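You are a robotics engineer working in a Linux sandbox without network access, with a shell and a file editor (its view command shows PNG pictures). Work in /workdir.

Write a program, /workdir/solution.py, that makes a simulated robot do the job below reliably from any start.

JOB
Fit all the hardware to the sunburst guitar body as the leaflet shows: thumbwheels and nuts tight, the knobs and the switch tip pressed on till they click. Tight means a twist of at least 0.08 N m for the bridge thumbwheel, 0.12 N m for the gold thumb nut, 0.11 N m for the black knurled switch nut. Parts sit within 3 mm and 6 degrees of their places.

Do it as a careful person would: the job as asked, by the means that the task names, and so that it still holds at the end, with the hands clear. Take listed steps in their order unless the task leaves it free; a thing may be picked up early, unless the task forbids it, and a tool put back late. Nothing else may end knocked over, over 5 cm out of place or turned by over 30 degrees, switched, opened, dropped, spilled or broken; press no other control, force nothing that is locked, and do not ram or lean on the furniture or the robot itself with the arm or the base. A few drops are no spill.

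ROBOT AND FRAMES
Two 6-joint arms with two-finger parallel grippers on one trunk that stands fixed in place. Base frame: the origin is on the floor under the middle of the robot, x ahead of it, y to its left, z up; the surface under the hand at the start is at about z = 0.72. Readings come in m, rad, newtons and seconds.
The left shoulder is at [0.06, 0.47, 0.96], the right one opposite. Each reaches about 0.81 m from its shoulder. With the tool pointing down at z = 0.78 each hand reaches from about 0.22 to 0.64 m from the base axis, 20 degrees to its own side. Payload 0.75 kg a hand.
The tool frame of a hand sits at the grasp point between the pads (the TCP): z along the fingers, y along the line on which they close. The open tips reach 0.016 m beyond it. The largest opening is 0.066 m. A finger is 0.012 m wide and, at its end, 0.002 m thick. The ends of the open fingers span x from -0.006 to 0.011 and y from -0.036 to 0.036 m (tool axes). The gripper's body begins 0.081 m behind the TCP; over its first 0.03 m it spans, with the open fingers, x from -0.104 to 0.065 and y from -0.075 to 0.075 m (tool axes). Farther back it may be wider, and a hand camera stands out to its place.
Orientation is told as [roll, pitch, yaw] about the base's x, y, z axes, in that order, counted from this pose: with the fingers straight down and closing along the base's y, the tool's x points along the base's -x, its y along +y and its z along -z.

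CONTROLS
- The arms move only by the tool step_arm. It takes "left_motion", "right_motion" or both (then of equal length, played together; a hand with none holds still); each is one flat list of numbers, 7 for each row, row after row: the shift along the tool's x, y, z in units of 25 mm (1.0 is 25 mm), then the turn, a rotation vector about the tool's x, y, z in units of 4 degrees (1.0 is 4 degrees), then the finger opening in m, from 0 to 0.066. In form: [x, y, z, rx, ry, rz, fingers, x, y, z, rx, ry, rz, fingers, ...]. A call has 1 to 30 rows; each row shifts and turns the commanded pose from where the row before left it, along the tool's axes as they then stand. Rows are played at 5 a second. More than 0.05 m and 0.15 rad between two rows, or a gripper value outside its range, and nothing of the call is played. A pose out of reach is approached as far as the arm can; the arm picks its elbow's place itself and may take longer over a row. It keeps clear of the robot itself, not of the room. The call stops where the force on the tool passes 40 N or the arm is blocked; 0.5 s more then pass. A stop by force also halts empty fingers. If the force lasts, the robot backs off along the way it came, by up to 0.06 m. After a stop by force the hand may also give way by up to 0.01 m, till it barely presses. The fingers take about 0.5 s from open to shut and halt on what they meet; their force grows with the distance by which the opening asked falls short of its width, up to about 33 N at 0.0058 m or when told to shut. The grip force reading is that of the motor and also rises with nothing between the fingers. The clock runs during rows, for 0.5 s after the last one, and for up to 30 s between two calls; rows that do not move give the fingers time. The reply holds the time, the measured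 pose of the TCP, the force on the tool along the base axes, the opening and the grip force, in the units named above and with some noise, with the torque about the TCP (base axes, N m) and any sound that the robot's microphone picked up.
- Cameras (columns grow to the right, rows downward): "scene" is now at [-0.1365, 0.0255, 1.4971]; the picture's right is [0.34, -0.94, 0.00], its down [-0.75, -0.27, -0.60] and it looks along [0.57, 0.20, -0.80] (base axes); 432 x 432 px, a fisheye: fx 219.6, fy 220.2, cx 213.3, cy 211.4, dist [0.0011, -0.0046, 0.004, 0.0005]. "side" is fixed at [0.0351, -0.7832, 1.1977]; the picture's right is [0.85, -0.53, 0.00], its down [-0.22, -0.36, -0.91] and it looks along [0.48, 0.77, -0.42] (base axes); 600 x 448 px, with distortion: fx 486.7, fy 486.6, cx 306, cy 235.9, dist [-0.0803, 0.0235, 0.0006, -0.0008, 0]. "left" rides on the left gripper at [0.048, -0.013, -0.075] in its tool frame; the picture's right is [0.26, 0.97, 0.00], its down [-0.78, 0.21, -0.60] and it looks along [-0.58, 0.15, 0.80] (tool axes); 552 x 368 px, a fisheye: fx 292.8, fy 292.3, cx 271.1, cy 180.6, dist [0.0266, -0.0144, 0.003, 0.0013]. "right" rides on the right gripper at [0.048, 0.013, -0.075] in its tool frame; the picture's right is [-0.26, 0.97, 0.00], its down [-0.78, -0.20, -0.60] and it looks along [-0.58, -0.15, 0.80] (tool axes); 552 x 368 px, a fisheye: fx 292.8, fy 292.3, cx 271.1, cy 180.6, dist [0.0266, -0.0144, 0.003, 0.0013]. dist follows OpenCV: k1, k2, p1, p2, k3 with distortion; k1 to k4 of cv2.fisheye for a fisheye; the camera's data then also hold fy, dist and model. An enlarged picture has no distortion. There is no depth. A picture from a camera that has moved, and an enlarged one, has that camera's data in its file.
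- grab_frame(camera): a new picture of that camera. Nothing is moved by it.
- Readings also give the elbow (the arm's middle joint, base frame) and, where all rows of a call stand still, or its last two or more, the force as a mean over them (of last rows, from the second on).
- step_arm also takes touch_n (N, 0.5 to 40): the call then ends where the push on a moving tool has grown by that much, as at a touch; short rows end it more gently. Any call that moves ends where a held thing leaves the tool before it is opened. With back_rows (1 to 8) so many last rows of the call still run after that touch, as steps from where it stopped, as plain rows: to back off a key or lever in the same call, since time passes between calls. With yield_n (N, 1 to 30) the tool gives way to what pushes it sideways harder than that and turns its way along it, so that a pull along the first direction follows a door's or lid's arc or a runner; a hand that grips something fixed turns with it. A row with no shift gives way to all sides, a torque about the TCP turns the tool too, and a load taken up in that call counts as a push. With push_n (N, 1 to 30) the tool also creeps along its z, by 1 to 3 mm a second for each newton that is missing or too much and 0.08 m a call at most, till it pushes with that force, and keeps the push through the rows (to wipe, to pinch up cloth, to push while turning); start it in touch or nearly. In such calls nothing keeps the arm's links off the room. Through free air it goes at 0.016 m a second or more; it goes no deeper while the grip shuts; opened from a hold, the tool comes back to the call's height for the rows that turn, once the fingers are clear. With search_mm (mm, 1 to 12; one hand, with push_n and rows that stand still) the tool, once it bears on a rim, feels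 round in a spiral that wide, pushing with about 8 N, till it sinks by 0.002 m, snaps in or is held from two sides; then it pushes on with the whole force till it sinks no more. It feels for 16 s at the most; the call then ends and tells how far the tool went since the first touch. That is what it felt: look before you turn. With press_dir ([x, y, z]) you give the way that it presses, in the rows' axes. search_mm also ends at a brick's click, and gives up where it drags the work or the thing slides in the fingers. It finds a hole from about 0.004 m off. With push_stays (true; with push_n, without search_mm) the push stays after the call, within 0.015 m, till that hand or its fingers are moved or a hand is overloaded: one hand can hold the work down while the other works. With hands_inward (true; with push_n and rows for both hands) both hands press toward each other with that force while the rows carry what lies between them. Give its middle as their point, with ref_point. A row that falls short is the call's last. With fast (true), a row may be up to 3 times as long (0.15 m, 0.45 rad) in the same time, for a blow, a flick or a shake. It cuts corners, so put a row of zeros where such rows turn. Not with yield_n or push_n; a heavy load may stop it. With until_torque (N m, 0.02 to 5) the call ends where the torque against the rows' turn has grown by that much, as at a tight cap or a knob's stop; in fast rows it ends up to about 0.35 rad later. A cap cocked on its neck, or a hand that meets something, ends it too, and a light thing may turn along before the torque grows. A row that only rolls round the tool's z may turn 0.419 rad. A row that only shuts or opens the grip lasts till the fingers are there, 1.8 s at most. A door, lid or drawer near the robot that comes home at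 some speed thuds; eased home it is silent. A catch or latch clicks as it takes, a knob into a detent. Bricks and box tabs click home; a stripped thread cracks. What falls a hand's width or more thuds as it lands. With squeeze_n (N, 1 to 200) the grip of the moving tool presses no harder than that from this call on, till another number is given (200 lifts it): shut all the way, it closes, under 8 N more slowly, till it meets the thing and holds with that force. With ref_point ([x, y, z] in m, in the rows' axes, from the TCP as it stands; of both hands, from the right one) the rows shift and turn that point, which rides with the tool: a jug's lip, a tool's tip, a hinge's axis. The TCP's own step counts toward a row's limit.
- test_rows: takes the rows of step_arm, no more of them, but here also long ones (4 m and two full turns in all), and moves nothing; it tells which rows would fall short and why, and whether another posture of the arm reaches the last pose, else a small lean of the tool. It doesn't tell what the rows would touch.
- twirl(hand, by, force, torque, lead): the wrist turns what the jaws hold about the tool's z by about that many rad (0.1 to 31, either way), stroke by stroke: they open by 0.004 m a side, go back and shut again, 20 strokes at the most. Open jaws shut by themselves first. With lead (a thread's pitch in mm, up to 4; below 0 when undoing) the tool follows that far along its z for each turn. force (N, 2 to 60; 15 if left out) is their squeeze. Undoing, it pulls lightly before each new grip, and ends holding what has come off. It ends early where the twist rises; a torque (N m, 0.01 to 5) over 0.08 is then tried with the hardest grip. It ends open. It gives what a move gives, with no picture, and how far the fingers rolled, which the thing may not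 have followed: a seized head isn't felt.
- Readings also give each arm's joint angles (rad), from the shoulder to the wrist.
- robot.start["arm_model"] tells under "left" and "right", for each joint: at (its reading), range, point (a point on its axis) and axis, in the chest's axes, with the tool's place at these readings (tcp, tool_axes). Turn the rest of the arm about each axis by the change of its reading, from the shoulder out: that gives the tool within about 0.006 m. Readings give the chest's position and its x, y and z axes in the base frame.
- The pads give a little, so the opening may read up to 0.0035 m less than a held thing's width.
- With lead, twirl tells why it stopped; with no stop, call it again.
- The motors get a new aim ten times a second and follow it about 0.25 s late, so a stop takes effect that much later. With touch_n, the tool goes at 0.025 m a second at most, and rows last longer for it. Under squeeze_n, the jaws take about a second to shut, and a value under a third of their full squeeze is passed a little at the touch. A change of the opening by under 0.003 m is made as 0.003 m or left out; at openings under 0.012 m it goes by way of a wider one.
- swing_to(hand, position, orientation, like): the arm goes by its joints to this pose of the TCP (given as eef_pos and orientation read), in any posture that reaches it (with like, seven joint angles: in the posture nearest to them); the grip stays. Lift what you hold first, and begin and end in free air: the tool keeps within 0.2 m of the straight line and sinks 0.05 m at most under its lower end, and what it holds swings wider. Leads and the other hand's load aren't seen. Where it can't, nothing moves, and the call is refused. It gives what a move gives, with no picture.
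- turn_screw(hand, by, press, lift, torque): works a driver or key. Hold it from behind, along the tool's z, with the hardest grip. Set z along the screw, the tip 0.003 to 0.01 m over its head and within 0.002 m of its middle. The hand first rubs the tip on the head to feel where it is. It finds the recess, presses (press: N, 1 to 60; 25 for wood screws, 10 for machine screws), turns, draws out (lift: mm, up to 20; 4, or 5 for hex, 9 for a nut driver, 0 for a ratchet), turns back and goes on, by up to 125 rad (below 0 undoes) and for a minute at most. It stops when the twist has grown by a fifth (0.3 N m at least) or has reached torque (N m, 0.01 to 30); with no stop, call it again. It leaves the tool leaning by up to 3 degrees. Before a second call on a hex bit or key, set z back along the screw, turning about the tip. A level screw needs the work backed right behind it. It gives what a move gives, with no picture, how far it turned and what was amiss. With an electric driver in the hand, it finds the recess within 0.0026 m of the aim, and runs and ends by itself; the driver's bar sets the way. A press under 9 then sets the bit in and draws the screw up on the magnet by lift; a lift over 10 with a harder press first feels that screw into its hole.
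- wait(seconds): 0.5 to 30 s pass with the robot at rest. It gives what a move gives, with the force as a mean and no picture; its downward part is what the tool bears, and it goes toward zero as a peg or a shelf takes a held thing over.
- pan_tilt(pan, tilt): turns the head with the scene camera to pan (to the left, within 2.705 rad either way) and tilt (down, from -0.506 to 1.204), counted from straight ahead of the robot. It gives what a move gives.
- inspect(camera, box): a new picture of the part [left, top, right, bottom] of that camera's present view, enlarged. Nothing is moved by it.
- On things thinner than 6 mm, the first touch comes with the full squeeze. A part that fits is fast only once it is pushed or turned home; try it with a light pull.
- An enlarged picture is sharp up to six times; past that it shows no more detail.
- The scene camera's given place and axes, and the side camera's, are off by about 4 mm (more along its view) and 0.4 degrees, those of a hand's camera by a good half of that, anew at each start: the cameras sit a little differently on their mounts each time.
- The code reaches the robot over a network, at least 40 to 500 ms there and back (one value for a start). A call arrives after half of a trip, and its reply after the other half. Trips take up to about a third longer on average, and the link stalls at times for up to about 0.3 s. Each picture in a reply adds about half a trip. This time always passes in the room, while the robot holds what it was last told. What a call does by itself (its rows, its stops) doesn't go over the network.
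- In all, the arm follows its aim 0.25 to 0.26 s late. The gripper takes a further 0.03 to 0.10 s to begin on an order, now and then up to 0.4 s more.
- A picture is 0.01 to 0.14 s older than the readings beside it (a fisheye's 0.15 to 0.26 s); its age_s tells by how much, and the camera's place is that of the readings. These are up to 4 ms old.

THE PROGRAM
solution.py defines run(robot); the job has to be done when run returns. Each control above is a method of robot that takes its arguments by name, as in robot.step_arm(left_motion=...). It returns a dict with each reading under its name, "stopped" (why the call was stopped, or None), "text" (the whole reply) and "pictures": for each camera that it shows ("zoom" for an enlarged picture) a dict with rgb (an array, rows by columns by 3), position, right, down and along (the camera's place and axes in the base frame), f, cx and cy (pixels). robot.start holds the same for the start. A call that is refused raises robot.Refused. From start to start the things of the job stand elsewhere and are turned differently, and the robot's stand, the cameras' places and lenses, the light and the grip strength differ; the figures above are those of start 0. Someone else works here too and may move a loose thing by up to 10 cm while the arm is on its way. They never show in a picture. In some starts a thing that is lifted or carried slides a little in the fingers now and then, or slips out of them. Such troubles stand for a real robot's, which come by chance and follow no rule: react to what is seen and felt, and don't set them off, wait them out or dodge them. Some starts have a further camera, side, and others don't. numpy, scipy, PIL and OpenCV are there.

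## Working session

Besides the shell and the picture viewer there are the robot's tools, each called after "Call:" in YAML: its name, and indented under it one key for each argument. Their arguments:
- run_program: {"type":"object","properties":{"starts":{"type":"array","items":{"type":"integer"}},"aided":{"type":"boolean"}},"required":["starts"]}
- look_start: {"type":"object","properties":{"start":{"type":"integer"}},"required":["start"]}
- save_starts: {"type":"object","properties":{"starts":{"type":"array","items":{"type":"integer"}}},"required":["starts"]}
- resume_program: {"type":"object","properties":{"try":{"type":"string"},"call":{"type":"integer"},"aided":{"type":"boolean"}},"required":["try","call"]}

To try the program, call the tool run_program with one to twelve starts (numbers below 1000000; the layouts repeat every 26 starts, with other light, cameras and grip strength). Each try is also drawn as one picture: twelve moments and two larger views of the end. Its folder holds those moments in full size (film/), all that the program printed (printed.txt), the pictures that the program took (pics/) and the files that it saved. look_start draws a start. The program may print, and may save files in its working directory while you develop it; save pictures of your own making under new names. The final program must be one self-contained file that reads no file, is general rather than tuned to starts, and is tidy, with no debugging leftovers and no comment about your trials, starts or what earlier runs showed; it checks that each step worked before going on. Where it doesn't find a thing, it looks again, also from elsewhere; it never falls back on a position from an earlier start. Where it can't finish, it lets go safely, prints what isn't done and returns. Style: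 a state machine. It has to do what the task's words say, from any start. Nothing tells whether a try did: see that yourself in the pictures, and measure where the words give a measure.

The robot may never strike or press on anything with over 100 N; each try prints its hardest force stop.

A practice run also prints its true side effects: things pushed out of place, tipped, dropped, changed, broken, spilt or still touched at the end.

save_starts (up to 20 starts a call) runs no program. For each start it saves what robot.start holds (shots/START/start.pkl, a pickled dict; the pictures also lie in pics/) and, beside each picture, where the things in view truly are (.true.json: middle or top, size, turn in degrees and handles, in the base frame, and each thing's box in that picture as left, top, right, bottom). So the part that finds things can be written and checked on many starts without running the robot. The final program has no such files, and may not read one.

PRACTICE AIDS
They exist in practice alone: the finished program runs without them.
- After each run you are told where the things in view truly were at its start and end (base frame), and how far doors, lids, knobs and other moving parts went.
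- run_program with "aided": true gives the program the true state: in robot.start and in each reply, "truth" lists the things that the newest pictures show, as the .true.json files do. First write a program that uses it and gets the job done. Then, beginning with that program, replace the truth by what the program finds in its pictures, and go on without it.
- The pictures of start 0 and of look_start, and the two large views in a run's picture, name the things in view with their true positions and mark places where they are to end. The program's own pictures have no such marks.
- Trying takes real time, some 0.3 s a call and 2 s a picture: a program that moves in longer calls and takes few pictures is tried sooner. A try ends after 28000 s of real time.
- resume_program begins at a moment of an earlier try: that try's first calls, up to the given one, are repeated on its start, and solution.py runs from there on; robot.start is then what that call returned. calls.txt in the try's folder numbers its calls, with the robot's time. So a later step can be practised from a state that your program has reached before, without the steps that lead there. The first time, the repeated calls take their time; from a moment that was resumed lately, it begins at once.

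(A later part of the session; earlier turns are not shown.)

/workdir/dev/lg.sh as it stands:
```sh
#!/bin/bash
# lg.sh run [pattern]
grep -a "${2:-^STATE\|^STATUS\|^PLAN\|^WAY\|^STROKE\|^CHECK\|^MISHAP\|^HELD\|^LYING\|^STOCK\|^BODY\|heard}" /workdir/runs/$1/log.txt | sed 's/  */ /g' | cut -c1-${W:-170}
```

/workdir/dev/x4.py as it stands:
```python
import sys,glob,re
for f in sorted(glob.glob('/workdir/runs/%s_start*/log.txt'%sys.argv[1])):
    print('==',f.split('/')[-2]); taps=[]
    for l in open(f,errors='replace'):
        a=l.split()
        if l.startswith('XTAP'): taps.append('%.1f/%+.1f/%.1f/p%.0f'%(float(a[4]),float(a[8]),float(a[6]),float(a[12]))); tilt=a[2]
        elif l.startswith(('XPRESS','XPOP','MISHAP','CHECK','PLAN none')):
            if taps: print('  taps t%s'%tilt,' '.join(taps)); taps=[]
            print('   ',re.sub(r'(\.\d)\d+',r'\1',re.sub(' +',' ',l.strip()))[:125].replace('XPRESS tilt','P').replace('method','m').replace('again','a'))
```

```bash
cd /workdir; cat src/h_find.py src/i_survey.py
```

```text
# ---------------------------------------------------------------- finding parts

SURE = 0.56


def at_rest(T, sideways, turn):
    """The covariance, in its own axes, of a part that rests at T on something level."""
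    level = np.kron(np.eye(2), T[:3, :3])
    return level.T @ spread(np.array([1, 1, 0.15]) * sideways, np.array([0.1, 0.1, 1]) * turn) @ level


class Tile:
    """A view to search for parts in, with its camera's place on the board and what hides things from it."""

    def __init__(self, world, view):
        self.world, self.view = world, view
        self.place = inv(world.board()) @ world.eye(view)
        self.screens = world.screens(view, parts=[part for part in world.parts if part.fitted])
        self.screens.add(world.body_solids, world.seen_from(view, "body"), -1.5 * MM)

    def eye(self):
        return self.world.board() @ self.place


class Plan:
    """A tile redrawn as if from straight above, with 1 mm to the pixel at one height."""

    def __init__(self, tile, height, size=340):
        self.tile, eye, view = tile, tile.eye(), tile.view
        down, ray = pose(np.diag([1.0, -1.0, -1.0]), eye[:3, 3]), eye[:3, :3] @ view.rays(view.size / 2)
        self.centre = eye[:3, 3] + ray * (height - eye[2, 3]) / ray[2]
        middle = carry(inv(down), self.centre) / MM
        origin = size / 2 - middle[:2]
        grid = np.dstack([*(np.indices((size, size))[::-1] - origin[:, None, None]), np.full((size, size), middle[2])])
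        uv = view.project(grid @ (inv(eye) @ down)[:3, :3].T)
        self.view = View({"rgb": sample(view.smooth, uv, cv2.BORDER_REPLICATE), "f": middle[2], "cx": origin[0],
                          "cy": origin[1], "right": down[:3, 0], "down": down[:3, 1], "along": down[:3, 2],
                          "position": eye[:3, 3]}, "plan")
        points = carry(down, grid.reshape(-1, 3) * MM)
        ground = np.float32(tile.world.support(points).reshape(size, size) - height)
        self.view.pixel_map("edges", 0)[cv2.morphologyEx(ground, cv2.MORPH_GRADIENT, np.ones((7, 7))) > 0] *= 0.25
        backdrop = cv2.medianBlur(np.uint8(np.clip(self.view.smooth, 0, 255)), 51)
        off = (self.view.pixel_map("features", 0) - features(np.float32(backdrop))) / np.float32((0.09, 0.17, 0.13))
        self.foreground = 0.6 - np.exp(-0.5 * dot(off, off))
        on_table = (points[:, 0] > NEAR_EDGE) & (abs(carry(inv(tile.world.board()), points)[:, 0]) < TABLE_HALF)
        self.free = np.uint8(view.inside(uv, 10) & (abs(ground) < 0.016) & on_table.reshape(size, size))

    def occupy(self, kind, T):
        rim = cv2.convexHull(np.int32(self.view.project(carry(inv(self.view.read) @ T, kind.corners))))
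        cv2.fillConvexPoly(self.free, rim, 0)

    def likeness(self, kind, T, level):
        """How well a part's edges and colours fit, for each shift of it from a pose at the centre."""
        view = self.view
        sight, T = Sight(view, kind.shape, None), inv(view.read) @ T
        _, uv, normal, length, _ = sight.edges(T)
        spots, area, colours = sight.patches(T)
        weights = np.c_[normal[:, 0] ** 2 - normal[:, 1] ** 2, 2 * normal.prod(1)] * (length / length.sum())[:, None]
        layers = [(view.pixel_map("edges", level)[..., i], uv, weights[:, i]) for i in (0, 1)]
        layers += [(view.pixel_map(c, level), view.project(spots[colours == c]), 0.6 * area[colours == c] / area.sum())
                   for c in set(colours)]
        if kind.round:
            layers.append((self.foreground, view.project(spots), 0.4 * area / area.sum()))
        half, total = int((1.3 * kind.radius / MM + 8) / 2 ** level), 0.0
        for image, uv, weight in layers:
            kernel = np.zeros((2 * half + 1,) * 2, np.float32)
            cell = np.clip(np.round((uv - view.size / 2) / 2 ** level).astype(int) + half, 0, 2 * half)
            np.add.at(kernel, (cell[:, 1], cell[:, 0]), weight)
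            total = total + cv2.filter2D(image, -1, kernel, borderType=cv2.BORDER_CONSTANT)
        return total

    def rough_poses(self, kind, leaning):
        """The poses at which a part with this lean fits best."""
        level = 0 if kind.round else 1
        turns = np.arange(0, 180, 6) if level else np.arange(0, 360, 15) if math.sin(leaning) > 0.5 else [0]
        poses = [resting(kind, self.centre, turn * DEG, leaning) for turn in turns]
        scores = np.array([self.likeness(kind, T, level) for T in poses])
        best = scores.max(0) * self.free[::2 ** level, ::2 ** level]
        for _ in range(3 + 4 * kind.round):
            row, column = np.unravel_index(best.argmax(), best.shape)
            if best[row, column] < 0.36:
                break
            T = poses[scores[:, row, column].argmax()]
            step = (np.array([column, row]) * 2 ** level - self.view.size / 2) * (1, -1)
            yield shift(*(step * (self.view.read[2, 3] - T[2, 3] - kind.height) / self.view.focus)) @ T
            cv2.circle(best, (int(column), int(row)), int(kind.half[1] / MM * (0.5 if leaning else 1.5)) // 2 ** level, 0, -1)


def resting(kind, point, turn, leaning):
    """A part's pose with its middle over a point of a level surface."""
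    T = pose(rot_z(turn) @ rot_y(leaning), point) @ shift(*-kind.middle)
    return shift(z=point[2] - carry(T, kind.skin)[:, 2].min()) @ T


def rest_guesses(world, kind, T, eye):
    """Ways for a part that is seen about at T to rest there, each with its covariance."""
    top = carry(T, kind.middle) + UP * (kind.height / 2 if lean(T) < 1 else 0)
    bottom = carry(T, kind.skin)[:, 2].min()
    slid = lambda height: shift(*((eye - top) * (height - bottom) / (eye[2] - top[2]))) @ T
    heights = world.support(np.vstack([carry(T, kind.corners), carry(T, kind.middle)]))
    poses = [slid(height) for height in np.unique(heights)]
    if kind.name == "washer":
        poses.append(slid(heights[-1] + PEG_HEIGHT * MM))
    if 1 < lean(T) < 2:
        poses += [turned_about(P, carry(P, kind.middle), UP * math.pi) for P in poses]
    guesses = [(P, at_rest(P, 1.5, 8 if kind.round else 4)) for P in poses]
    if lean(T) < 1 and 4 * MM < np.ptp(heights) < 20 * MM:
        uphill = unit((heights[:-1] - heights[:-1].mean()) @ carry(T, kind.corners) * (1, 1, 0))
        high = slid(heights.max())
        for angle in (14, 30) if kind.round else (8, 20):
            tipped = turned_about(high, carry(high, kind.middle), np.cross(uphill, UP) * angle * DEG)
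            guesses.append((world.settled(kind, tipped), spread(1.5, 6)))
    return guesses


def spill(sight, kind, x):
    """How much of what surrounds a part's outline has the part's own colour."""
    T = sight.place(x)
    rim = cv2.convexHull(np.float32(sight.view.project(carry(T, kind.skin))))[:, 0]
    path = outline(rim[::1 + len(rim) // 12].astype(float), 2.5 * MM * sight.view.focus[0] / T[2, 3], 6.0)
    path = path[sight.view.inside(path[:, :2])]
    if not len(path):
        return 0.0
    f = features(sample(sight.view.smooth, path[:, :2]))
    return np.average(np.maximum(colour_likeness(f, kind.colour) - colour_likeness(f, WOOD), 0), weights=path[:, 4])


def oddness(world, kind, T):
    """How unlikely it is that a part rests in a pose: sunk in, afloat, overhanging or off its foot."""
    points, middle = carry(T, kind.skin), carry(T, kind.middle)[None]
    sunk = (world.support(points, -3) - points[:, 2]).max() > 3.5 * MM
    afloat = (points[:, 2] - world.support(points, 3)).min() > 3.5 * MM
    overhanging = lean(T) < 4 * DEG and T[2, 3] - world.support(middle, 4)[0] > 5 * MM
    return 0.15 * (sunk or (afloat or overhanging) and kind.name != "washer") + kind.unusual(lean(T))


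class Find:
    """A part fitted to the tiles that show it, and how well it explains them."""

    def __init__(self, tiles, kind, T, cov):
        self.kind, self.pose, sights, shown = kind, T, [], []
        for tile in tiles:
            seen, at = inv(tile.eye()) @ T, 6 + 2 * len(sights)
            if tile.view.inside(tile.view.project(seen[:3, 3]), -20):
                sight = Sight(tile.view, kind.shape, lambda x, seen=seen, at=at: shift(*x[at:at + 2]) @ seen @ nudge(x[:6]),
                              tile.screens, 0.15 * MM)
                share = sight.edges(seen)[3].sum() / Sight(tile.view, kind.shape, None).edges(seen, -300)[3].sum()
                if share > 0.55:
                    sights.append(sight)
                    shown.append(share ** 2)
        self.views, self.quality, self.merit, self.examined = sum(shown), 0.0, -1.0, False
        if sights:
            prior = np.eye(6 + 2 * len(sights)) * (0.8 * MM) ** 2
            prior[:6, :6] = kind.visible(cov)
            x, _ = refine(sights, np.zeros(len(prior)), prior, None, (7, 4))
            fits = [sight.quality(x) - 0.6 * spill(sight, kind, x) for sight in sights]
            self.pose = T @ nudge(x[:6])
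            self.quality = (np.dot(fits, shown) + 0.4 * 0.35) / (self.views + 0.4) - oddness(tiles[0].world, kind, self.pose)
            self.merit = (self.quality - 0.35) * kind.radius ** 0.4
            self.fits, self.sights, self.x = fits, sights, x  #D

    def overlaps(self, solids):
        inner = self.kind.middle + 0.6 * (np.vstack([self.kind.corners, self.kind.middle]) - self.kind.middle)
        return solids.distance(carry(self.pose, inner)).min() < 0


def best_set(finds, wanted):
    """The finds that explain the most without overlapping, and without more of a kind than are wanted."""
    finds = sorted(finds, key=lambda find: -find.merit)
    hulls = [Solids().add([find.kind.hull], find.pose) for find in finds]
    clash = np.array([[find.overlaps(hull) for hull in hulls] for find in finds]).reshape(len(finds), len(finds))
    clash |= clash.T

    def greedy(chosen):
        for i, find in enumerate(finds):
            if sum(finds[j].kind is find.kind for j in chosen) < wanted[find.kind] and not clash[i, chosen].any():
                chosen.append(i)
        return chosen

    best = greedy([])
    for i, find in enumerate(finds):
        if i not in best and wanted[find.kind] > 0:
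            other = greedy([i] + [j for j in best if not clash[i, j] and finds[j].kind is not find.kind])
            best = max(best, other, key=lambda chosen: sum(finds[j].merit for j in chosen))
    return [finds[i] for i in best]


def finds_of(kind, tiles, plans, thorough):
    """Fits a kind of part wherever a plan suggests it; if thorough, in every lean and after a finer search."""
    world, leans = tiles[0].world, sorted(kind.leans, key=kind.unusual)
    for leaning, plan in [(leaning, plan) for leaning in (leans if thorough else leans[:1]) for plan in plans]:
        tile = plan.tile
        for T in plan.rough_poses(kind, leaning) if plan.free.mean() > 0.04 else ():
            if thorough and kind.round:
                seen = inv(tile.eye()) @ T
                sight = Sight(tile.view, kind.shape, lambda x: seen @ nudge(x), tile.screens)
                T = T @ nudge(search(sight, np.zeros(6), kind.visible(at_rest(T, 4 if leaning else 2.5, 10)), 0.6, 90))
            guesses = rest_guesses(world, kind, T, tile.eye()[:3, 3])
            if max(Find([tile], kind, *guess).quality for guess in guesses[:4]) > 0.33:
                find = max((Find(tiles, kind, *guess) for guess in guesses), key=lambda find: find.quality)
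                for other in plans if find.quality > (0.76 if kind.radius < 0.02 else 0.58) and find.views > 1.3 else ():
                    other.occupy(kind, find.pose)
                yield find


def take_stock(world, tiles, kinds, thorough=False):
    """Searches tiles for some kinds of parts, and brings the world's loose parts up to date."""
    plans = [Plan(tile, frame[2, 3]) for tile in tiles for frame in (world.board(), world.body())]
    finds = []
    for part in world.loose():
        T = part.find.pose = world.pose_of(part)
        again = Find(tiles, part.kind, T, at_rest(T, 1.5, 3))
        finds.append(again if again.views > 0.8 else part.find)
    for kind, T in [(part.kind, world.pose_of(part)) for part in world.parts if part.fitted] + [
            (find.kind, find.pose) for find in finds if find.kind not in kinds and find.quality > SURE]:
        for plan in plans:
            plan.occupy(kind, T)
    for kind in kinds:
        finds += finds_of(kind, tiles, plans, thorough)
    world.parts, world.tracked = [part for part in world.parts if part.fitted], None
    taken = Solids().add(world.fittings.solids, world.body(), 2 * MM)
    for part in world.parts:
        taken.add([part.kind.hull], world.pose_of(part))
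    wanted = {kind: COUNTS[kind.name] - sum(part.kind is kind for part in world.parts) for kind in KINDS.values()}
    for find in best_set([find for find in finds if find.quality > 0.44 and not find.overlaps(taken)], wanted):
        parent = "body" if find.pose[2, 3] > world.body()[2, 3] - 0.02 else "board"
        world.parts.append(Part(find.kind, parent, inv(world.frame(parent)) @ find.pose, find))
    world.finds = finds  #D


def doubtful(world):
    """The kinds of which too few parts have been found for sure."""
    sure = [part.kind for part in world.parts if part.fitted or part.find.quality > SURE]
    return [kind for kind in KINDS.values() if sure.count(kind) < COUNTS[kind.name]]


# ---------------------------------------------------------------- looking

def zoom_box(world, camera, eye, points, least=92, margin=1.15):
    """A square of a camera's picture that holds the points."""
    wide = world.wide[camera]
    uv = wide.project(carry(inv(eye), np.array(points)))
    low, high = uv.min(0), uv.max(0)
    side = int(np.clip(margin * (high - low).max(), least, wide.size.min()))
    corner = np.clip((low + high - side) / 2, 0, wide.size - side).astype(int)
    return [int(v) for v in (*corner, *(corner + side))]


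def ball(centre, radius):
    return centre + radius * np.vstack([np.eye(3), -np.eye(3)])


class Head:
    def __init__(self, robot, world):
        self.robot, self.world = robot, world
        self.read = world.wide["scene"].read

    def turn_to(self, point):
        away = point - self.read[:3, 3]
        pan, tilt = math.atan2(away[1], away[0]), math.atan2(-away[2], math.hypot(*away[:2]))
        self.robot.pan_tilt(pan=float(pan), tilt=float(min(tilt, 1.2)))
        self.world.loosen("head", [0.3 * MM] * 3 + [0.15 * DEG] * 3)
        return self.picture()

    def picture(self, points=None):
        if points is None:
            reply = self.robot.grab_frame(camera="scene")
        else:
            reply = self.robot.inspect(camera="scene", box=zoom_box(self.world, "scene", self.read, points, 72, 1.0))
        view = self.world.view(next(iter(reply["pictures"].values())), "scene")
        self.read = view.read
        keep_picture(view, self.world)  #D
        return view


def viewpoint(arm, point, distance, turn=0.0, tilt=0.0):
    """A pose in reach whose camera sees a point ahead of the fingers."""
    T = hand_pose(point, arm.bearing(point) + turn, tilt)
    T[:3, 3] -= T[:3, :3] @ (arm.world.mount[arm.side][:3, 3] + distance * unit(np.array([-0.3, 0, 1])))
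    while arm.chain.stretch(T) > 0.57:
        T[:2, 3] += 0.01 * unit(arm.chain.shoulder[:2] - T[:2, 3])
    return T


def park_pose(arm):
    return hand_pose((0.33, math.copysign(0.62, arm.chain.shoulder[1]), 1.03), 0.0)


def calibrate(arm):
    """Learns an arm's joint offsets and its camera's mount from the fingers and the body."""
    world, own = arm.world, math.copysign(1, arm.chain.shoulder[1])
    seen, views = 0, []
    for place, distance, turn, tilt in (((0, 0.07), 0.34, 0, 0), ((-0.02, 0.05), 0.27, 70, -10),
                                        ((0, 0.0), 0.24, -20, 28), ((-0.03, 0.1), 0.27, -80, -10),
                                        ((-0.05, 0.07), 0.25, 140, -20)):
        point = carry(world.body(), np.array([place[0], own * place[1], 0]))
        arm.play(arm.sweep(viewpoint(arm, point, distance, own * turn * DEG, tilt * DEG)), rest=1)
        seen += world.take_in(arm.picture())
        if not views:
            views.append(arm.picture([156, 50, 396, 290]))
            sights = [world.finger_sight(views[0])]
            world.update(sights)
            show(sights, world.x, "fingers")  #D
    trace(arm.side, "offsets", world.offsets(arm.side) / DEG, "mount", world.lens(arm.side)[:3, 3] / MM, world.x[world.at[arm.side, "mount"]] * 1e3, "board", world.x[world.at["board"]] * 1e3, "body", world.x[world.at["body"]] * 1e3)  #D
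    return seen >= 3
```

```bash
cd /workdir; cat src/f_world.py; grep -n "tip" src/d_models.py | head -20; ls runs | tail -14; W=200 dev/lg.sh 025_start30 | head; W=200 dev/lg.sh 025_start56 | head;  W=200 dev/lg.sh 025_start37 | head -20
```

```text
# ---------------------------------------------------------------- what is known of the world

class World:
    """One Gaussian estimate of the arms' and cameras' errors, the board, the body and the part in hand."""

    PLAY = 2.2e-3

    def __init__(self, start):
        chest = np.array(start["chest position"])
        self.chain = {side: Chain(start["arm_model"][side], chest) for side in SIDES}
        self.wide = {camera: View(start["pictures"][camera], camera) for camera in (*SIDES, "scene")}
        self.mount = {side: inv(tool_reading(start, side)) @ self.wide[side].read for side in SIDES}
        mount = [2.5 * MM] * 3 + [0.3 * DEG] * 3
        blocks = {"head": [4 * MM] * 3 + [0.5 * DEG] * 3, "board": [0.08, 0.08, 3 * MM, 1.0 * DEG],
                  "body": [0.08, 0.08, 1.0 * DEG], "part": [0.0] * 6}
        for side in SIDES:
            blocks.update({(side, "offset"): np.array([1.5, 1.5, 1.5, 2.5, 2.5, 2.5]) * DEG,
                           (side, "play"): [self.PLAY] * 6, (side, "mount"): mount})
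        ends = np.cumsum([len(b) for b in blocks.values()])
        self.at = {name: slice(end - len(b), end) for (name, b), end in zip(blocks.items(), ends)}
        self.x, self.cov = np.zeros(ends[-1]), np.diag(np.concatenate(list(blocks.values())) ** 2)
        self.x[self.at["board"]] = 0.5, 0.02, 0.729, 0
        self.x[self.at["body"]] = 0.5 + BODY_OFFSET[0] * MM, 0.02 + BODY_OFFSET[1] * MM, 0
        for i in (0, 1):
            a, b = self.at["board"].start + i, self.at["body"].start + i
            self.cov[a, b] = self.cov[b, a] = 0.08 ** 2 - 0.5 * (4 * MM) ** 2
        self.board_shape, self.body_shape, self.fittings = board_shape(), body_shape(), fittings_shape()
        self.body_solids, self.hardware = body_solids(), Shape()
        self.parts, self.tracked, self.joints = [], None, {}

    def board(self, x=None):
        *place, turn = (self.x if x is None else x)[self.at["board"]]
        return pose(rot_z(turn), place)

    def body(self, x=None):
        x = self.x if x is None else x
        *place, turn = x[self.at["body"]]
        return pose(rot_z(turn), (*place, x[self.at["board"]][2] + BODY_TOP * MM))

    def support(self, points, margin=0):
        """The height of table, board, mat or body under points, each grown sideways by a margin (mm)."""
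        board, body = self.board(), self.body()
        flat = abs(carry(inv(board), points)[:, :2]) / MM - margin
        level = np.select([(flat < MAT_HALF).all(1), (flat < BOARD_HALF).all(1)], [MAT_THICK, 0], -BOARD_THICK)
        cell = np.clip(carry(inv(body), points)[:, :2] / MM + 300.5, 0, 599).astype(int)
        return np.maximum(board[2, 3] + level * MM, body[2, 3] + body_relief(max(margin, 0))[cell[:, 1], cell[:, 0]])

    def settled(self, kind, T):
        """A part's pose, raised or lowered until it touches what lies under it."""
        points = carry(T, kind.skin)
        return shift(z=(self.support(points) - points[:, 2]).max()) @ T

    def offsets(self, side, x=None):
        x = self.x if x is None else x
        return x[self.at[side, "offset"]] + x[self.at[side, "play"]]

    def tool(self, side, joints, x=None):
        """The true pose of a hand for the joint angles that it reads."""
        return self.chain[side].forward(joints + self.offsets(side, x))

    def lens(self, side, x=None):
        """The true pose of a hand's camera in its tool frame."""
        return self.mount[side] @ nudge((self.x if x is None else x)[self.at[side, "mount"]])

    def eye(self, view, x=None):
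        if view.camera == "scene":
            return view.read @ nudge((self.x if x is None else x)[self.at["head"]])
        return self.tool(view.camera, view.joints, x) @ self.lens(view.camera, x)

    def view(self, picture, camera, gap=0.0):
        view = View(picture, camera)
        if camera != "scene":
            view.joints, view.gap = self.chain[camera].inverse(view.read @ inv(self.mount[camera])), gap
        return view

    def loosen(self, name, deviations):
        block = self.at[name]
        self.cov[block, block] += np.diag(np.square(deviations))

    def moved(self, side, change):
        """Joints that have moved have lost part of their former play."""
        keep = np.ones(len(self.x))
        block = self.at[side, "play"]
        keep[block] = np.exp(-np.abs(change).sum() / 0.6) * np.where(abs(change) > 1e-3, 0.97, 1)
        self.x *= keep
        self.cov *= np.outer(keep, keep)
        self.loosen((side, "play"), self.PLAY * np.sqrt(1 - keep[block] ** 2))

    def frame(self, name, x=None):
        if name in SIDES:
            return self.tool(name, self.joints[name], x)
        return self.board(x) if name == "board" else self.body(x)

    def pose_of(self, part):
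        return self.frame(part.parent) @ part.local

    def loose(self, kind=None):
        return [part for part in self.parts if not part.fitted and kind in (None, part.kind)]

    def track(self, part, cov, parent=None):
        """Makes a part the one that is estimated, with a covariance in its own axes."""
        if parent:
            part.parent, part.local = parent, inv(self.frame(parent)) @ self.pose_of(part)
        block, self.tracked = self.at["part"], part
        self.cov[block], self.cov[:, block] = 0, 0
        self.cov[block, block] = part.kind.visible(cov)

    def count_as_fitted(self, part, local):
        """From now on the part serves as a landmark on the body."""
        part.fitted, part.local, self.tracked = True, local, None
        self.hardware.include(part.kind.shape, local)

    def seen_from(self, view, name, x=None):
        """A frame's pose in the camera of a view."""
        if name == view.camera:
            return inv(self.lens(name, x))
        return inv(self.eye(view, x)) @ self.frame(name, x)

    def screens(self, view, but=None, margin=1.2 * MM, parts=None):
        """What may hide things in a view: the fingers and the parts."""
        screens = Solids()
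        if view.camera != "scene":
            screens.add(fingers_shape(round(view.gap / MM)).solids, inv(self.lens(view.camera)), margin)
        axis = view.rays(view.size / 2)
        field = math.acos((view.rays(np.array([(0, 0), (1, 0), (0, 1), (1, 1)]) * view.size) @ axis).min())
        frames = {name: self.seen_from(view, name) for name in {part.parent for part in self.parts}}
        for part in self.parts if parts is None else parts:
            T = frames[part.parent] @ part.local
            middle = carry(T, part.kind.middle)
            near = math.acos(unit(middle) @ axis) < field + 1.3 * part.kind.radius / np.linalg.norm(middle)
            if part is not but and near:
                screens.add([part.kind.hull], T, margin if but is None else 0.3 * margin)
        return screens

    def fixed_sights(self, view):
        """The body, what stands on it and the board as far as the view shows them, the most telling first."""
        screens, body = self.screens(view), self.seen_from(view, "body")
        on_body = lambda x: self.seen_from(view, "body", x)
        standing = Solids().add(self.fittings.solids, body, 1 * MM)
        bulk = Solids().add(self.body_solids, body, 6 * MM)
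        sights = [Sight(view, self.body_shape, on_body, screens.joined(standing), 0.3 * MM),
                  Sight(view, self.board_shape, lambda x: self.seen_from(view, "board", x),
                        screens.joined(bulk), 0.6 * MM)]
        if view.focus[0] > 2500 * inv(body)[2, 3]:
            sights.append(Sight(view, self.fittings, on_body, screens, 0.1 * MM))
        if self.hardware.solids:
            screens = self.screens(view, parts=self.loose()).add(self.fittings.solids + self.body_solids, body, 0.3 * MM)
            sights.append(Sight(view, self.hardware, on_body, screens, 0.3 * MM))
        lengths = np.array([sight.edges(sight.place(self.x))[3].sum() for sight in sights])
        return [sights[i] for i in np.argsort(-lengths * (1, 1, 2, 2)[:len(sights)]) if lengths[i] > 60]

    def part_sight(self, view):
        part = self.tracked
        screens = self.screens(view, but=part)
        if part.parent != "board":
            body = self.seen_from(view, "body")
            screens.add(self.fittings.solids + self.body_solids, body, 0.3 * MM)
        place = lambda x: self.seen_from(view, part.parent, x) @ part.local @ nudge(x[self.at["part"]])
        return Sight(view, part.kind.shape, place, screens)

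    def doubt(self, sight, cov):
        """By how many pixels a sight's edges may lie off where they are expected."""
        points = sight.edges(sight.place(self.x))[0]
        if len(points) < 4:
            return 0.0
        D = sight.motion(self.x, np.flatnonzero(np.diag(cov)))
        cov, worst = D @ cov @ D.T, 0.0
        for point in points[::1 + len(points) // 5]:
            across = np.cross(np.eye(3), unit(point))
            rows = across @ np.hstack([np.eye(3), np.cross(np.eye(3), point).T])
            worst = max(worst, math.sqrt(np.trace(rows @ cov @ rows.T)) / np.linalg.norm(point))
        return worst * sight.view.focus[0]

    def fit(self, sights, cov):
        """The state that lays the sights' edges on their pictures; the first one leads the search."""
        doubt = self.doubt(sights[0], cov)
        start = search(sights[0], self.x, cov, 0.6) if doubt > 5 else None
        x, cov = refine(sights, self.x, cov, start, (12, 7, 4) if doubt > 5 else (8, 4))
        note_update(self, sights, doubt, x)  #D
        return x, cov

    def accept(self, x, cov):
        if self.tracked:
            self.tracked.local = self.tracked.local @ nudge(x[self.at["part"]])
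        x[self.at["part"]] = 0
        self.x, self.cov = x, cov

    def update(self, sights):
        """Takes in those sights that are borne out; tells whether any is."""
        while sights:
            estimate = self.fit(sights, self.cov)
            good = [sight for sight in sights if sight.match >= 0.33]
            if len(good) == len(sights):
                self.accept(*estimate)
                return True
            sights = good or sights[1:]
        return False

    def follow(self, sight, jumps):
        """Takes in a sight of the tracked part, allowing for ever larger jumps until it fits well."""
        best, block = (0.0, None), self.at["part"]
        for rank, jump in enumerate(jumps):
            cov = self.cov.copy()
            cov[block, block] += self.tracked.kind.visible(jump)
            estimate = self.fit([sight], cov)
            if sight.match - 0.05 * rank > best[0]:
                best = sight.match - 0.05 * rank, estimate
            if best[0] > 0.6:
                break
        sight.match = best[0]
        self.tracked.quality = sight.quality(best[1][0]) if best[1] else 0.0
        if best[0] > 0.36:
            self.accept(*best[1])
        return best[0] > 0.36

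    def find_body(self, sight):
        """Looks for the body farther and farther from where it was; tells whether it is found."""
        block = self.at["body"]
        starts = [(0, 0, 3), (0, 0, 12)] + [(x, y, 22) for x in (0, -55, 55) for y in (0, -55, 55)]
        for x, y, doubt in starts:
            mean, cov = self.x.copy(), self.cov.copy()
            mean[block] += x * MM, y * MM, 0
            cov[block, block] += np.diag([doubt * MM, doubt * MM, 0.4 * doubt * DEG]) ** 2
            estimate = refine([sight], mean, cov, search(sight, mean, cov), (12, 7, 4))
            if sight.match > 0.5 and sight.length > 400:
                trace("BODY moved", (estimate[0] - self.x)[block] * 1e3, sight.match)  #D
                self.accept(*estimate)
                return True
        trace("BODY not found")  #D
        return False

    def take_in(self, view, jumps=()):
        """Updates from what is fixed in a view, then, given jumps, from the tracked part.

        Tells whether that part is seen or, without jumps, whether the body is not missing.
        """
        self.balance_colours(view)
        sights = self.fixed_sights(view)
        self.update(sights)
        missed = [s for s in sights if s.shape is self.body_shape and view.fisheye and s.length > 600 and s.match < 0.4]
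        borne_out = any(s.match > 0.5 and s.length > 150 for s in sights if s.shape in (self.fittings, self.hardware))
        seen = not missed or borne_out or self.find_body(missed[0])
        if jumps:
            sights.append(self.part_sight(view))
            seen = self.follow(sights[-1], jumps)
        show(sights, self.x, self.tracked.kind.name if self.tracked else "")  #D
        return seen

    def balance_colours(self, view):
        """Undoes a picture's own white balance: by the board's wood, or else by the camera's last wide picture."""
        uv = (np.indices((16, 16)).reshape(2, -1).T + 0.5) / 16 * view.size
        rays, board = view.rays(uv), self.seen_from(view, "board")
        points = rays * (board[:3, 3] @ board[:3, 2] / np.minimum(rays @ board[:3, 2], -1e-3))[:, None]
        x, y = abs(carry(inv(board), points)[:, :2].T) / MM
        screens = self.screens(view).add(self.body_solids, self.seen_from(view, "body"), 5 * MM)
        wood = (x < BOARD_HALF[0] - 5) & (MAT_HALF[1] + 5 < y) & (y < BOARD_HALF[1] - 5) & ~screens.hide(points)
        wide = self.wide[view.camera]
        if wood.sum() > (8 if view.fisheye else 30):
            view.tint(WOOD_RGB / np.maximum(np.median(sample(view.rgb, uv[wood]), 0), 10))
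        elif not view.fisheye:
            view.tint((sample(wide.smooth, wide.project(rays)).mean(0) + 1) / (sample(view.rgb, uv).mean(0) + 1))
        if view.fisheye:
            self.wide[view.camera] = view

    def finger_sight(self, view):
        return Sight(view, fingers_shape(view.gap / MM), lambda x: inv(self.lens(view.camera, x)), None, 0.15 * MM)
139:def tip_shape():
220:# Sections of a finger: z, then its extent in x, and in y from the tip's inner face.
226:    """Both fingers in the tool's axes, their tips a gap apart."""
229:        tip, root, base = ((np.array([(low, inner, z), (high, inner, z), (high, outer, z), (low, outer, z)])
231:        for near, far in ((tip, root), (root, base), (base, base - (0, 0, 39))):
235:            for i in range(4 if near is tip else 0):
236:                shape.line(tip[i], root[i], normals[i - 1], normals[i], contrast=(0, 0, 1))
237:                shape.line(tip[i], tip[(i + 1) % 4], normals[i], UP, contrast=(0, 0, 1))
288:    Kind("switch tip", tip_shape(), 5, 5, 17, 3, leans=(90,)))}
024_start39
024_start56
025_start28
025_start29
025_start30
025_start32
025_start33
025_start34
025_start35
025_start36
025_start37
025_start38
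025_start55
025_start56
STATE SURVEY tries 0 real 0.0845 cpu 0.356 pic 0
STOCK 14 amber knob boa [-179 -274 -4] 32 q0.89; bridge boa [ 48 -287 0] 0 q0.62; switch tip boa [-139 -296 5] 89 q0.72; black knob boa [-181 -325 3] 88 q0.56
STATE NEXT tries 0 real 157 cpu 23.5 pic 22
STATE PLAN switch tip tries 0 real 157 cpu 23.5 pic 22
STOCK 14 amber knob boa [-180 -274 -4] 32 q0.88; bridge boa [ 48 -287 0] 0 q0.62; switch tip boa [-139 -296 5] 89 q0.78; black knob boa [-181 -325 2] 86 q0.59
PLAN switch tip right from board [-139.5 -295.8 4.9] lean 89.5 cost 2.01 17.8 tilt 60 exact False skew 0 gap 22 arc 0
STATE PICK switch tip tries 1 real 210 cpu 28.7 pic 26
LYING switch tip board True 0.385 [ 0.1 0.4 0.7 -2.3 0.6 -10.4]
STATE SEARCH switch tip tries 2 real 229 cpu 29 pic 28
STATE SURVEY tries 0 real 0.0844 cpu 0.34 pic 0
STOCK 14 amber knob boa [-179 -274 -4] 33 q0.86; bridge boa [ 48 -287 1] 0 q0.58; jack boa [ 91 -442 0] 0 q0.62; switch tip boa [-139 -296 5] 89 q0.63; switch nut boa [ 19 -344 0] 1 q0.55; black knob 
STATE NEXT tries 0 real 198 cpu 32.6 pic 22
STATE PLAN switch tip tries 0 real 198 cpu 32.6 pic 22
STOCK 14 amber knob boa [-180 -275 -3] 33 q0.79; bridge boa [ 48 -287 1] 0 q0.58; jack boa [ 91 -442 0] 0 q0.62; copper coil boa [-132 -231 0] 0 q0.53; switch tip boa [-139 -296 5] 89 q0.64; switch nu
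PLAN switch tip right from board [-139.3 -296. 4.9] lean 89.8 cost 2.12 18 tilt 60 exact False skew 0 gap 22 arc 0
STATE PICK switch tip tries 1 real 245 cpu 40.3 pic 26
LYING switch tip board True 0.382 [ -0. 0.1 0.5 0. 0.1 -20. ]
STATE SEARCH switch tip tries 2 real 262 cpu 40.6 pic 28
STATE SURVEY tries 0 real 0.0852 cpu 0.32 pic 0
STOCK 14 switch tip boa [ 81 -315 5] 89 q0.83; bridge boa [ 39 -302 0] 2 q0.56
STATE NEXT tries 0 real 149 cpu 20.4 pic 22
STATE PLAN switch tip tries 0 real 149 cpu 20.4 pic 22
STOCK 14 switch tip boa [ 80 -314 5] 89 q0.88
PLAN switch tip right from board [ 79.6 -314.5 4.9] lean 89.8 cost 2.14 25.5 tilt 105 exact False skew 0 gap 22 arc 0
STATE PICK switch tip tries 1 real 208 cpu 25.7 pic 26
LYING switch tip board True 0.929 [ -0.2 0.1 1.3 5.9 -3.1 -10.4]
STATE CARRY switch tip tries 1 real 243 cpu 26.2 pic 30
MISHAP CARRY the part is not seen in the fingers
STATE RECOVER switch tip tries 2 real 245 cpu 26.4 pic 31
STATE SEARCH switch tip tries 1 real 279 cpu 26.8 pic 35
```

```bash
cd /workdir; python3 dev/x4.py 025 | cut -c1-130 | head -150
```

```text
== 025_start28
  taps t8.93 22.4/-0.2/0.3/p0 22.0/-0.1/0.1/p0 21.5/-0.0/0.3/p0 22.1/-0.2/0.3/p0 23.5/-0.8/1.4/p0 21.5/+0.3/0.4/p0 21.1/-0.0/0.1/p
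    P 8.9 m 0 a 0 click False moved -0.4 -3.5 z 17.8 ahead 0.4 lean -4.1 pivot 4.3
    P 8.9 m 0 a 1 click True moved 1.1 -4.1 z 12.6 ahead 1.1 lean 0.7 pivot 3.8
    XPOP 26 eard: snapheard: pop
  taps t5.07 21.7/-0.4/0.4/p0 22.0/-0.6/0.6/p0 21.2/+1.2/1.2/p0
    P 5.0 m 1 a 0 click False moved 0.6 -4.7 z 16.2 ahead 1.2 lean -0.4 pivot 0.5
    P 5.0 m 1 a 1 click False moved 0.1 -0.0 z 16.1 ahead 1.0 lean -0.2 pivot 0.8
    P 5.0 m 1 a 2 click True moved -0.4 -4.1 z 12.4 ahead 1.2 lean -0.5 pivot 1.4
    XPOP 26 eard: snapheard: pop
  taps t3.48 21.2/-0.7/1.4/p0
    P 3.4 m 2 a 0 click False moved 0.1 -0.0 z 21.1 ahead -0.5 lean 0.0 pivot 0.2
    P 3.4 m 2 a 1 click False moved 0.3 0.0 z 21.1 ahead -0.3 lean 0.1 pivot 0.3
    P 3.4 m 2 a 2 click False moved 0.2 -0.0 z 21 ahead -0.1 lean 0.0 pivot 0.4
  taps t3.57 20.4/-2.9/3.1/p0 20.9/-0.4/0.4/p0
    P 3.5 m 3 a 0 click False moved 0.0 -0.0 z 20.9 ahead -0.4 lean -0.0 pivot 0.3
    P 3.5 m 3 a 1 click False moved 0.0 -0.0 z 20.8 ahead -0.4 lean -0.3 pivot 0.3
    P 3.5 m 3 a 2 click False moved -0.0 -0.0 z 20.4 ahead -0.5 lean -1.0 pivot 0.3
  taps t4.17 20.2/-1.5/1.5/p0
    P 4.1 m 0 a 0 click False moved -0.0 -0.4 z 19.8 ahead -1.8 lean 0.0 pivot 0.3
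    P 4.1 m 0 a 1 click False moved -3.6 -7.3 z 13.9 ahead -10.2 lean 0.0 pivot 13.9
== 025_start29
  taps t38.4 23.7/+1.3/1.4/p0 22.6/-0.7/0.7/p0 22.4/-1.1/1.1/p0 24.2/+1.7/1.8/p0 23.9/+0.4/1.0/p0 20.8/-0.7/0.7/p0
    P 38.4 m 1 a 0 click True moved -2.1 -7.3 z 14.2 ahead -0.1 lean -8.8 pivot 10
    XPOP 26 eard: snapheard: pop
    MISHAP INSERT stopped in row 6 (left hand): the force on the tool passed its limit at 40 N (the readings are from after the s
  taps t39.5 23.2/+0.7/1.4/p0 20.7/-0.6/0.6/p0
    P 39.5 m 2 a 0 click False moved 0.2 -1.9 z 18.7 ahead -0.4 lean 0.3 pivot 0.4
    P 39.5 m 2 a 1 click False moved 0.1 -0.5 z 18.1 ahead -0.3 lean 0.4 pivot 0.4
    P 39.5 m 2 a 2 click True moved 0.6 -5.0 z 13.4 ahead 0.2 lean 0.7 pivot 0.8
    XPOP 26 eard: snapheard: pop
  taps t40.3 23.0/-0.6/2.1/p0 23.6/-0.4/1.0/p0 21.7/-0.1/0.3/p0 22.4/-0.2/0.5/p0 25.3/+2.5/2.5/p0 22.8/-0.8/0.8/p1 21.4/-0.7/0.8/p
    MISHAP INSERT no seat
  taps t38.8 21.3/-0.5/0.5/p0
    P 38.8 m 3 a 0 click False moved 0.0 -3.3 z 18.3 ahead -0.4 lean -0.8 pivot 0.7
    P 38.8 m 3 a 1 click False moved -0.3 -0.5 z 18 ahead -0.6 lean -1.7 pivot 0.9
    P 38.8 m 3 a 2 click False moved -0.0 -0.3 z 18 ahead -0.5 lean -2.8 pivot 1.2
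  taps t37 21.0/-0.5/0.5/p1
    P 37 m 0 a 0 click False moved -2.6 -2.7 z 19.4 ahead -1.0 lean -1.3 pivot 2.4
    P 37 m 0 a 1 click False MISHAP the held thing left the tool; the comman
    MISHAP INSERT stopped in row 2 (left hand): the held thing left the tool; the commanded pose is now the measured one
    CHECK switch tip seen False q 0.0 xyz [-0. -0. 20.5] axis [-0. 0.] yaw 0 fastened False
    CHECK switch tip seen True q 0.5 xyz [-5.1 0.4 8.4] axis [-3.8 0.7] yaw 0.0 fastened False
    MISHAP PICK the fingers closed on 4 mm, not on 10 mm
== 025_start30
== 025_start32
  taps t46.3 21.2/-1.0/1.1/p1
    P 46.3 m 0 a 0 click False moved -0.8 -2.7 z 18.7 ahead -1.9 lean 0.3 pivot 0.8
    P 46.3 m 0 a 1 click False moved 0.0 -0.4 z 18.1 ahead -1.3 lean 0.2 pivot 0.2
    P 46.3 m 0 a 2 click False moved -0.4 -1.0 z 16.7 ahead -1.4 lean 0.5 pivot 0.5
    MISHAP INSERT stopped in row 3 (right hand): the force on the tool passed its limit at 40 N (the readings are from after the 
  taps t41.1 21.6/-0.7/0.8/p1 22.6/-0.9/0.9/p1 21.3/-0.8/0.8/p2
    P 41.1 m 1 a 0 click True moved -5.3 -7.4 z 15.4 ahead -5.3 lean 1.3 pivot 1.7
    XPOP 26 eard: snapheard: pop
  taps t37.5 22.4/-0.6/0.7/p1 22.6/-0.5/0.9/p1 20.1/+0.3/0.4/p8
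    P 37.5 m 2 a 0 click False moved 0.4 -1.4 z 18.8 ahead 0.4 lean -7.8 pivot 9.2
    P 37.5 m 2 a 1 click False moved 0.2 -0.2 z 18.6 ahead 0.6 lean -8.1 pivot 9.5
    P 37.5 m 2 a 2 click False moved 0.0 -0.1 z 18.4 ahead 0.5 lean -8.3 pivot 9.6
  taps t40.1 24.3/+0.8/0.8/p1 24.3/+1.0/1.0/p1 21.0/-0.9/0.9/p1
    P 40.1 m 3 a 0 click True moved -0.9 -6.1 z 14.9 ahead -1.2 lean -0.3 pivot 1.3
    XPOP 26 eard: snapheard: pop
  taps t42.5 23.8/-1.1/1.3/p2 23.4/-0.2/0.2/p2 23.3/-1.2/2.8/p2 21.8/-0.8/0.9/p2 23.5/-1.0/1.8/p2 22.4/-0.8/0.9/p2 22.7/-1.1/1.1/p
    MISHAP INSERT no seat
  taps t43.3 22.6/-1.4/1.4/p0 24.2/+1.0/1.2/p12
    MISHAP INSERT pivoted
  taps t39.8 20.8/-0.5/0.5/p0
    P 39.8 m 0 a 0 click False moved -1.9 -2.3 z 18.7 ahead 0.4 lean -9.6 pivot 10.1
    P 39.8 m 0 a 1 click False moved 0.2 -1.4 z 17.7 ahead 0.1 lean -10 pivot 17.5
  taps t40.1 21.6/-1.0/1.0/p0 22.1/-1.3/1.3/p0 21.6/-0.9/0.9/p0 24.1/+1.2/1.7/p0 23.1/-1.0/1.0/p0 21.1/-0.9/0.9/p0
    P 40.1 m 1 a 0 click True moved -3.4 -7.1 z 15.1 ahead -2.4 lean -3.7 pivot 5.2
    CHECK switch tip seen True q 0.8 xyz [-1.6 -2. 16.4] axis [-3.1 -3. ] yaw 45.4 fastened True
== 025_start33
  taps t8.51 22.1/-0.0/0.1/p1 20.6/+0.2/0.2/p1
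    P 8.5 m 1 a 0 click True moved -0.3 -6.4 z 14.2 ahead -0.0 lean 0.9 pivot 0.8
    XPOP 26 eard: snapheard: pop
  taps t9.38 22.9/-0.5/0.9/p0 23.1/+0.6/3.0/p0 21.2/+0.1/0.2/p0
    P 9.3 m 2 a 0 click False moved 0.5 -3.0 z 17.9 ahead 0.3 lean -0.1 pivot 0.4
    P 9.3 m 2 a 1 click False moved 0.0 -0.4 z 17.6 ahead 0.5 lean -0.1 pivot 0.4
    P 9.3 m 2 a 2 click True moved 0.3 -4.2 z 13.3 ahead 0.8 lean -0.2 pivot 0.4
    XPOP 26 eard: snapheard: pop
  taps t9.96 23.2/-0.4/0.4/p0 22.4/+0.2/0.3/p0 22.0/+0.3/0.3/p0 22.8/-0.8/1.6/p0 21.0/+0.4/0.4/p0
    P 9.9 m 3 a 0 click False moved 0.0 -3.0 z 17.6 ahead 0.6 lean -1.0 pivot 0.2
    P 9.9 m 3 a 1 click True moved -1.3 -3.8 z 14.1 ahead 0.4 lean -1.9 pivot 0.1
    XPOP 26 eard: snapheard: pop
  taps t10.4 20.1/+0.4/0.4/p0
    P 10.4 m 0 a 0 click True moved -1.8 -6.7 z 13.3 ahead 0.5 lean -4.0 pivot 4.2
    XPOP 26 eard: snapheard: pop
  taps t5.33 20.0/+0.3/0.3/p0
    P 5.3 m 1 a 0 click True moved -0.0 -3.4 z 14.4 ahead 0.5 lean -0.1 pivot 0.4
    XPOP 26 eard: snapheard: pop
  taps t6 19.7/+0.6/0.6/p0
    P 6 m 2 a 0 click False moved 0.1 -2.4 z 17.4 ahead 0.8 lean 0.2 pivot 0.4
    P 6 m 2 a 1 click False moved 0.0 -0.6 z 16.7 ahead 0.8 lean 0.4 pivot 0.4
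    P 6 m 2 a 2 click True moved 0.3 -4.3 z 12.4 ahead 1.3 lean 0.5 pivot 0.5
    CHECK switch tip seen True q 0.7 xyz [-0.4 0.4 14.4] axis [-2. 0.3] yaw 45.1 fastened True
    CHECK switch tip seen True q 0.9 xyz [-0.6 -0.7 14.9] axis [-2.1 -2. ] yaw 45.1 fastened True
== 025_start34
  taps t28.8 23.0/-0.4/0.4/p0 23.8/+0.5/1.5/p0 21.8/-0.4/0.4/p1 21.1/-0.5/0.5/p1
    P 28.8 m 2 a 0 click False moved 0.2 -2.4 z 18.8 ahead -0.2 lean 0.1 pivot 0.5
    P 28.8 m 2 a 1 click False moved 0.1 -0.4 z 18.3 ahead -0.2 lean 0.2 pivot 0.6
    P 28.8 m 2 a 2 click True moved 0.1 -4.4 z 14 ahead -0.0 lean 0.1 pivot 0.7
    XPOP 26 eard: snapheard: pop
  taps t28.8 23.2/-1.7/1.7/p0 21.6/+0.5/0.6/p1 23.3/-0.4/0.4/p1 22.7/+0.3/0.4/p1 23.2/-0.7/1.1/p1 23.2/-0.7/1.1/p1 23.2/-0.2/0.3/p
    MISHAP INSERT no seat
  taps t29.1 22.1/-0.4/0.4/p0 21.6/-0.4/0.4/p0 22.5/-0.5/0.5/p0 22.2/-0.4/0.4/p1 21.4/-0.5/0.5/p1 21.5/-0.4/0.4/p1 22.5/-0.7/0.7/p
    MISHAP INSERT no seat
  taps t27.7 21.5/-0.5/0.5/p0 22.2/-0.7/0.7/p0 22.3/-0.7/0.8/p0 21.2/+0.0/0.1/p0
    P 27.7 m 3 a 0 click False moved -0.2 -2.5 z 18.5 ahead -0.2 lean -0.3 pivot 0.5
    P 27.7 m 3 a 1 click True moved -0.9 -4.0 z 14.7 ahead -0.4 lean -1.4 pivot 0.6
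    XPOP 26 eard: snapheard: pop
  taps t26.7 20.0/-0.4/0.5/p0
    P 26.7 m 0 a 0 click False moved -1.2 -1.5 z 18.7 ahead -0.5 lean -2.6 pivot 2.6
    P 26.7 m 0 a 1 click False moved -0.4 0.0 z 19.3 ahead -0.6 lean -10.9 pivot 13.3
  taps t29.2 21.8/-0.4/0.4/p0 21.8/-0.4/0.4/p0 23.1/-0.3/0.3/p0 22.6/-0.5/0.5/p0 21.8/-0.3/0.3/p0 23.0/-0.2/0.2/p0 23.8/+1.4/1.4/p
    MISHAP INSERT no seat
  taps t28.2 22.6/-0.3/0.3/p0 21.6/-0.3/0.3/p0 23.6/+1.4/1.4/p0 24.0/+2.0/2.0/p0 21.1/-0.3/0.3/p0
    P 28.2 m 1 a 0 click True moved -3.1 -6.8 z 15.4 ahead -2.4 lean 0.3 pivot 0.5
    CHECK switch tip seen True q 0.9 xyz [-1.4 -1.1 15.8] axis [-3.1 -2.7] yaw 30 fastened True
== 025_start35
  taps t40 22.0/-0.4/0.4/p0 21.8/-0.7/0.7/p1 21.9/-0.6/0.6/p1 22.0/-0.8/0.8/p1 23.6/+0.4/1.5/p1 23.9/+1.1/1.1/p1 21.2/-0.6/0.6/p2
    P 40 m 3 a 0 click False moved -0.0 -2.9 z 18.4 ahead -0.2 lean -0.8 pivot 1.5
    P 40 m 3 a 1 click False moved -1.2 -1.1 z 17.3 ahead -0.8 lean -2 pivot 2.0
    P 40 m 3 a 2 click True moved -1.4 -3.1 z 14.5 ahead 0.4 lean -10.5 pivot 9.7
    XPOP 26 eard: snapheard: pop
  taps t40.1 22.8/-0.2/0.2/p0 21.1/-0.7/0.8/p1
    P 40.1 m 0 a 0 click False moved -2.7 -1.8 z 20.5 ahead 0.7 lean -23.2 pivot 25.1
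  taps t39.6 22.9/-0.8/0.8/p1 21.4/-0.6/0.6/p1 21.9/-0.4/0.4/p1 22.0/-0.8/0.8/p1 23.2/-0.7/0.7/p0 21.2/-0.6/0.6/p0
    P 39.6 m 1 a 0 click False moved -1.7 -2.3 z 18.9 ahead 0.3 lean -8.2 pivot 8.3
    P 39.6 m 1 a 1 click False moved -0.4 0.6 z 18.9 ahead 0.3 lean -10.1 pivot 18.7
  taps t40.9 21.6/-1.0/1.0/p0 23.2/-1.1/1.1/p0 24.0/+0.8/0.8/p1 24.0/+1.2/1.5/p1 21.7/-0.7/0.8/p1 23.9/-0.2/1.4/p1 24.0/+0.4/2.1/p
    MISHAP INSERT no seat
  taps t39.5 22.2/-1.0/1.0/p0 22.0/-1.2/1.2/p0 22.8/-1.1/1.1/p0 21.8/-1.0/1.1/p1 22.4/-0.8/0.9/p1 22.0/-1.0/1.0/p1 22.4/-0.8/0.8/p
    MISHAP INSERT no seat
  taps t38 21.3/-0.9/0.9/p0 22.5/-0.6/0.6/p0 21.5/-0.8/0.9/p0 22.6/-0.6/0.6/p1 22.6/-1.1/1.2/p1 21.8/-1.0/1.0/p1 23.8/+0.4/1.1/p1
    MISHAP INSERT no seat
  taps t35.8 21.1/-0.5/0.5/p0
    P 35.8 m 2 a 0 click False moved 0.0 -2.7 z 18.5 ahead -0.1 lean -0.7 pivot 0.5
    P 35.8 m 2 a 1 click False moved 0.0 -0.5 z 17.9 ahead 0.0 lean -1.1 pivot 0.8
    P 35.8 m 2 a 2 click True moved 0.5 -4.4 z 13.5 ahead 0.6 lean -1.4 pivot 1.0
    CHECK switch tip seen True q 1.0 xyz [-0.5 -0.4 14.7] axis [-3.1 -2.8] yaw 29.5 fastened True
== 025_start36
  taps t21.8 21.8/-0.0/0.5/p0 21.8/-0.1/0.2/p0 21.6/-0.1/0.2/p0 21.7/+0.2/0.4/p0 21.7/+0.2/0.2/p0 21.5/-0.1/0.3/p0 23.9/+1.6/1.8/p
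    MISHAP INSERT no seat
  taps t22.6 24.3/+1.3/1.8/p0 22.2/-0.1/0.1/p0 21.7/-0.4/0.4/p0 22.3/-0.3/0.3/p0 21.7/-0.1/0.1/p0 21.8/-0.2/0.3/p0 20.9/-0.1/0.1/p
    P 22.6 m 0 a 0 click True moved -1.1 -6.8 z 14.6 ahead -0.0 lean -0.6 pivot 1.1
    XPOP 26 eard: snapheard: pop
  taps t22.3 22.2/-0.2/0.4/p1 21.6/+0.1/0.1/p1 21.2/-0.1/0.1/p2
    P 22.3 m 1 a 0 click True moved -1.6 -7.3 z 14.4 ahead -0.1 lean -1.0 pivot 3.1
    XPOP 26 eard: snapheard: pop
  taps t19.6 21.2/+0.0/0.1/p0
```

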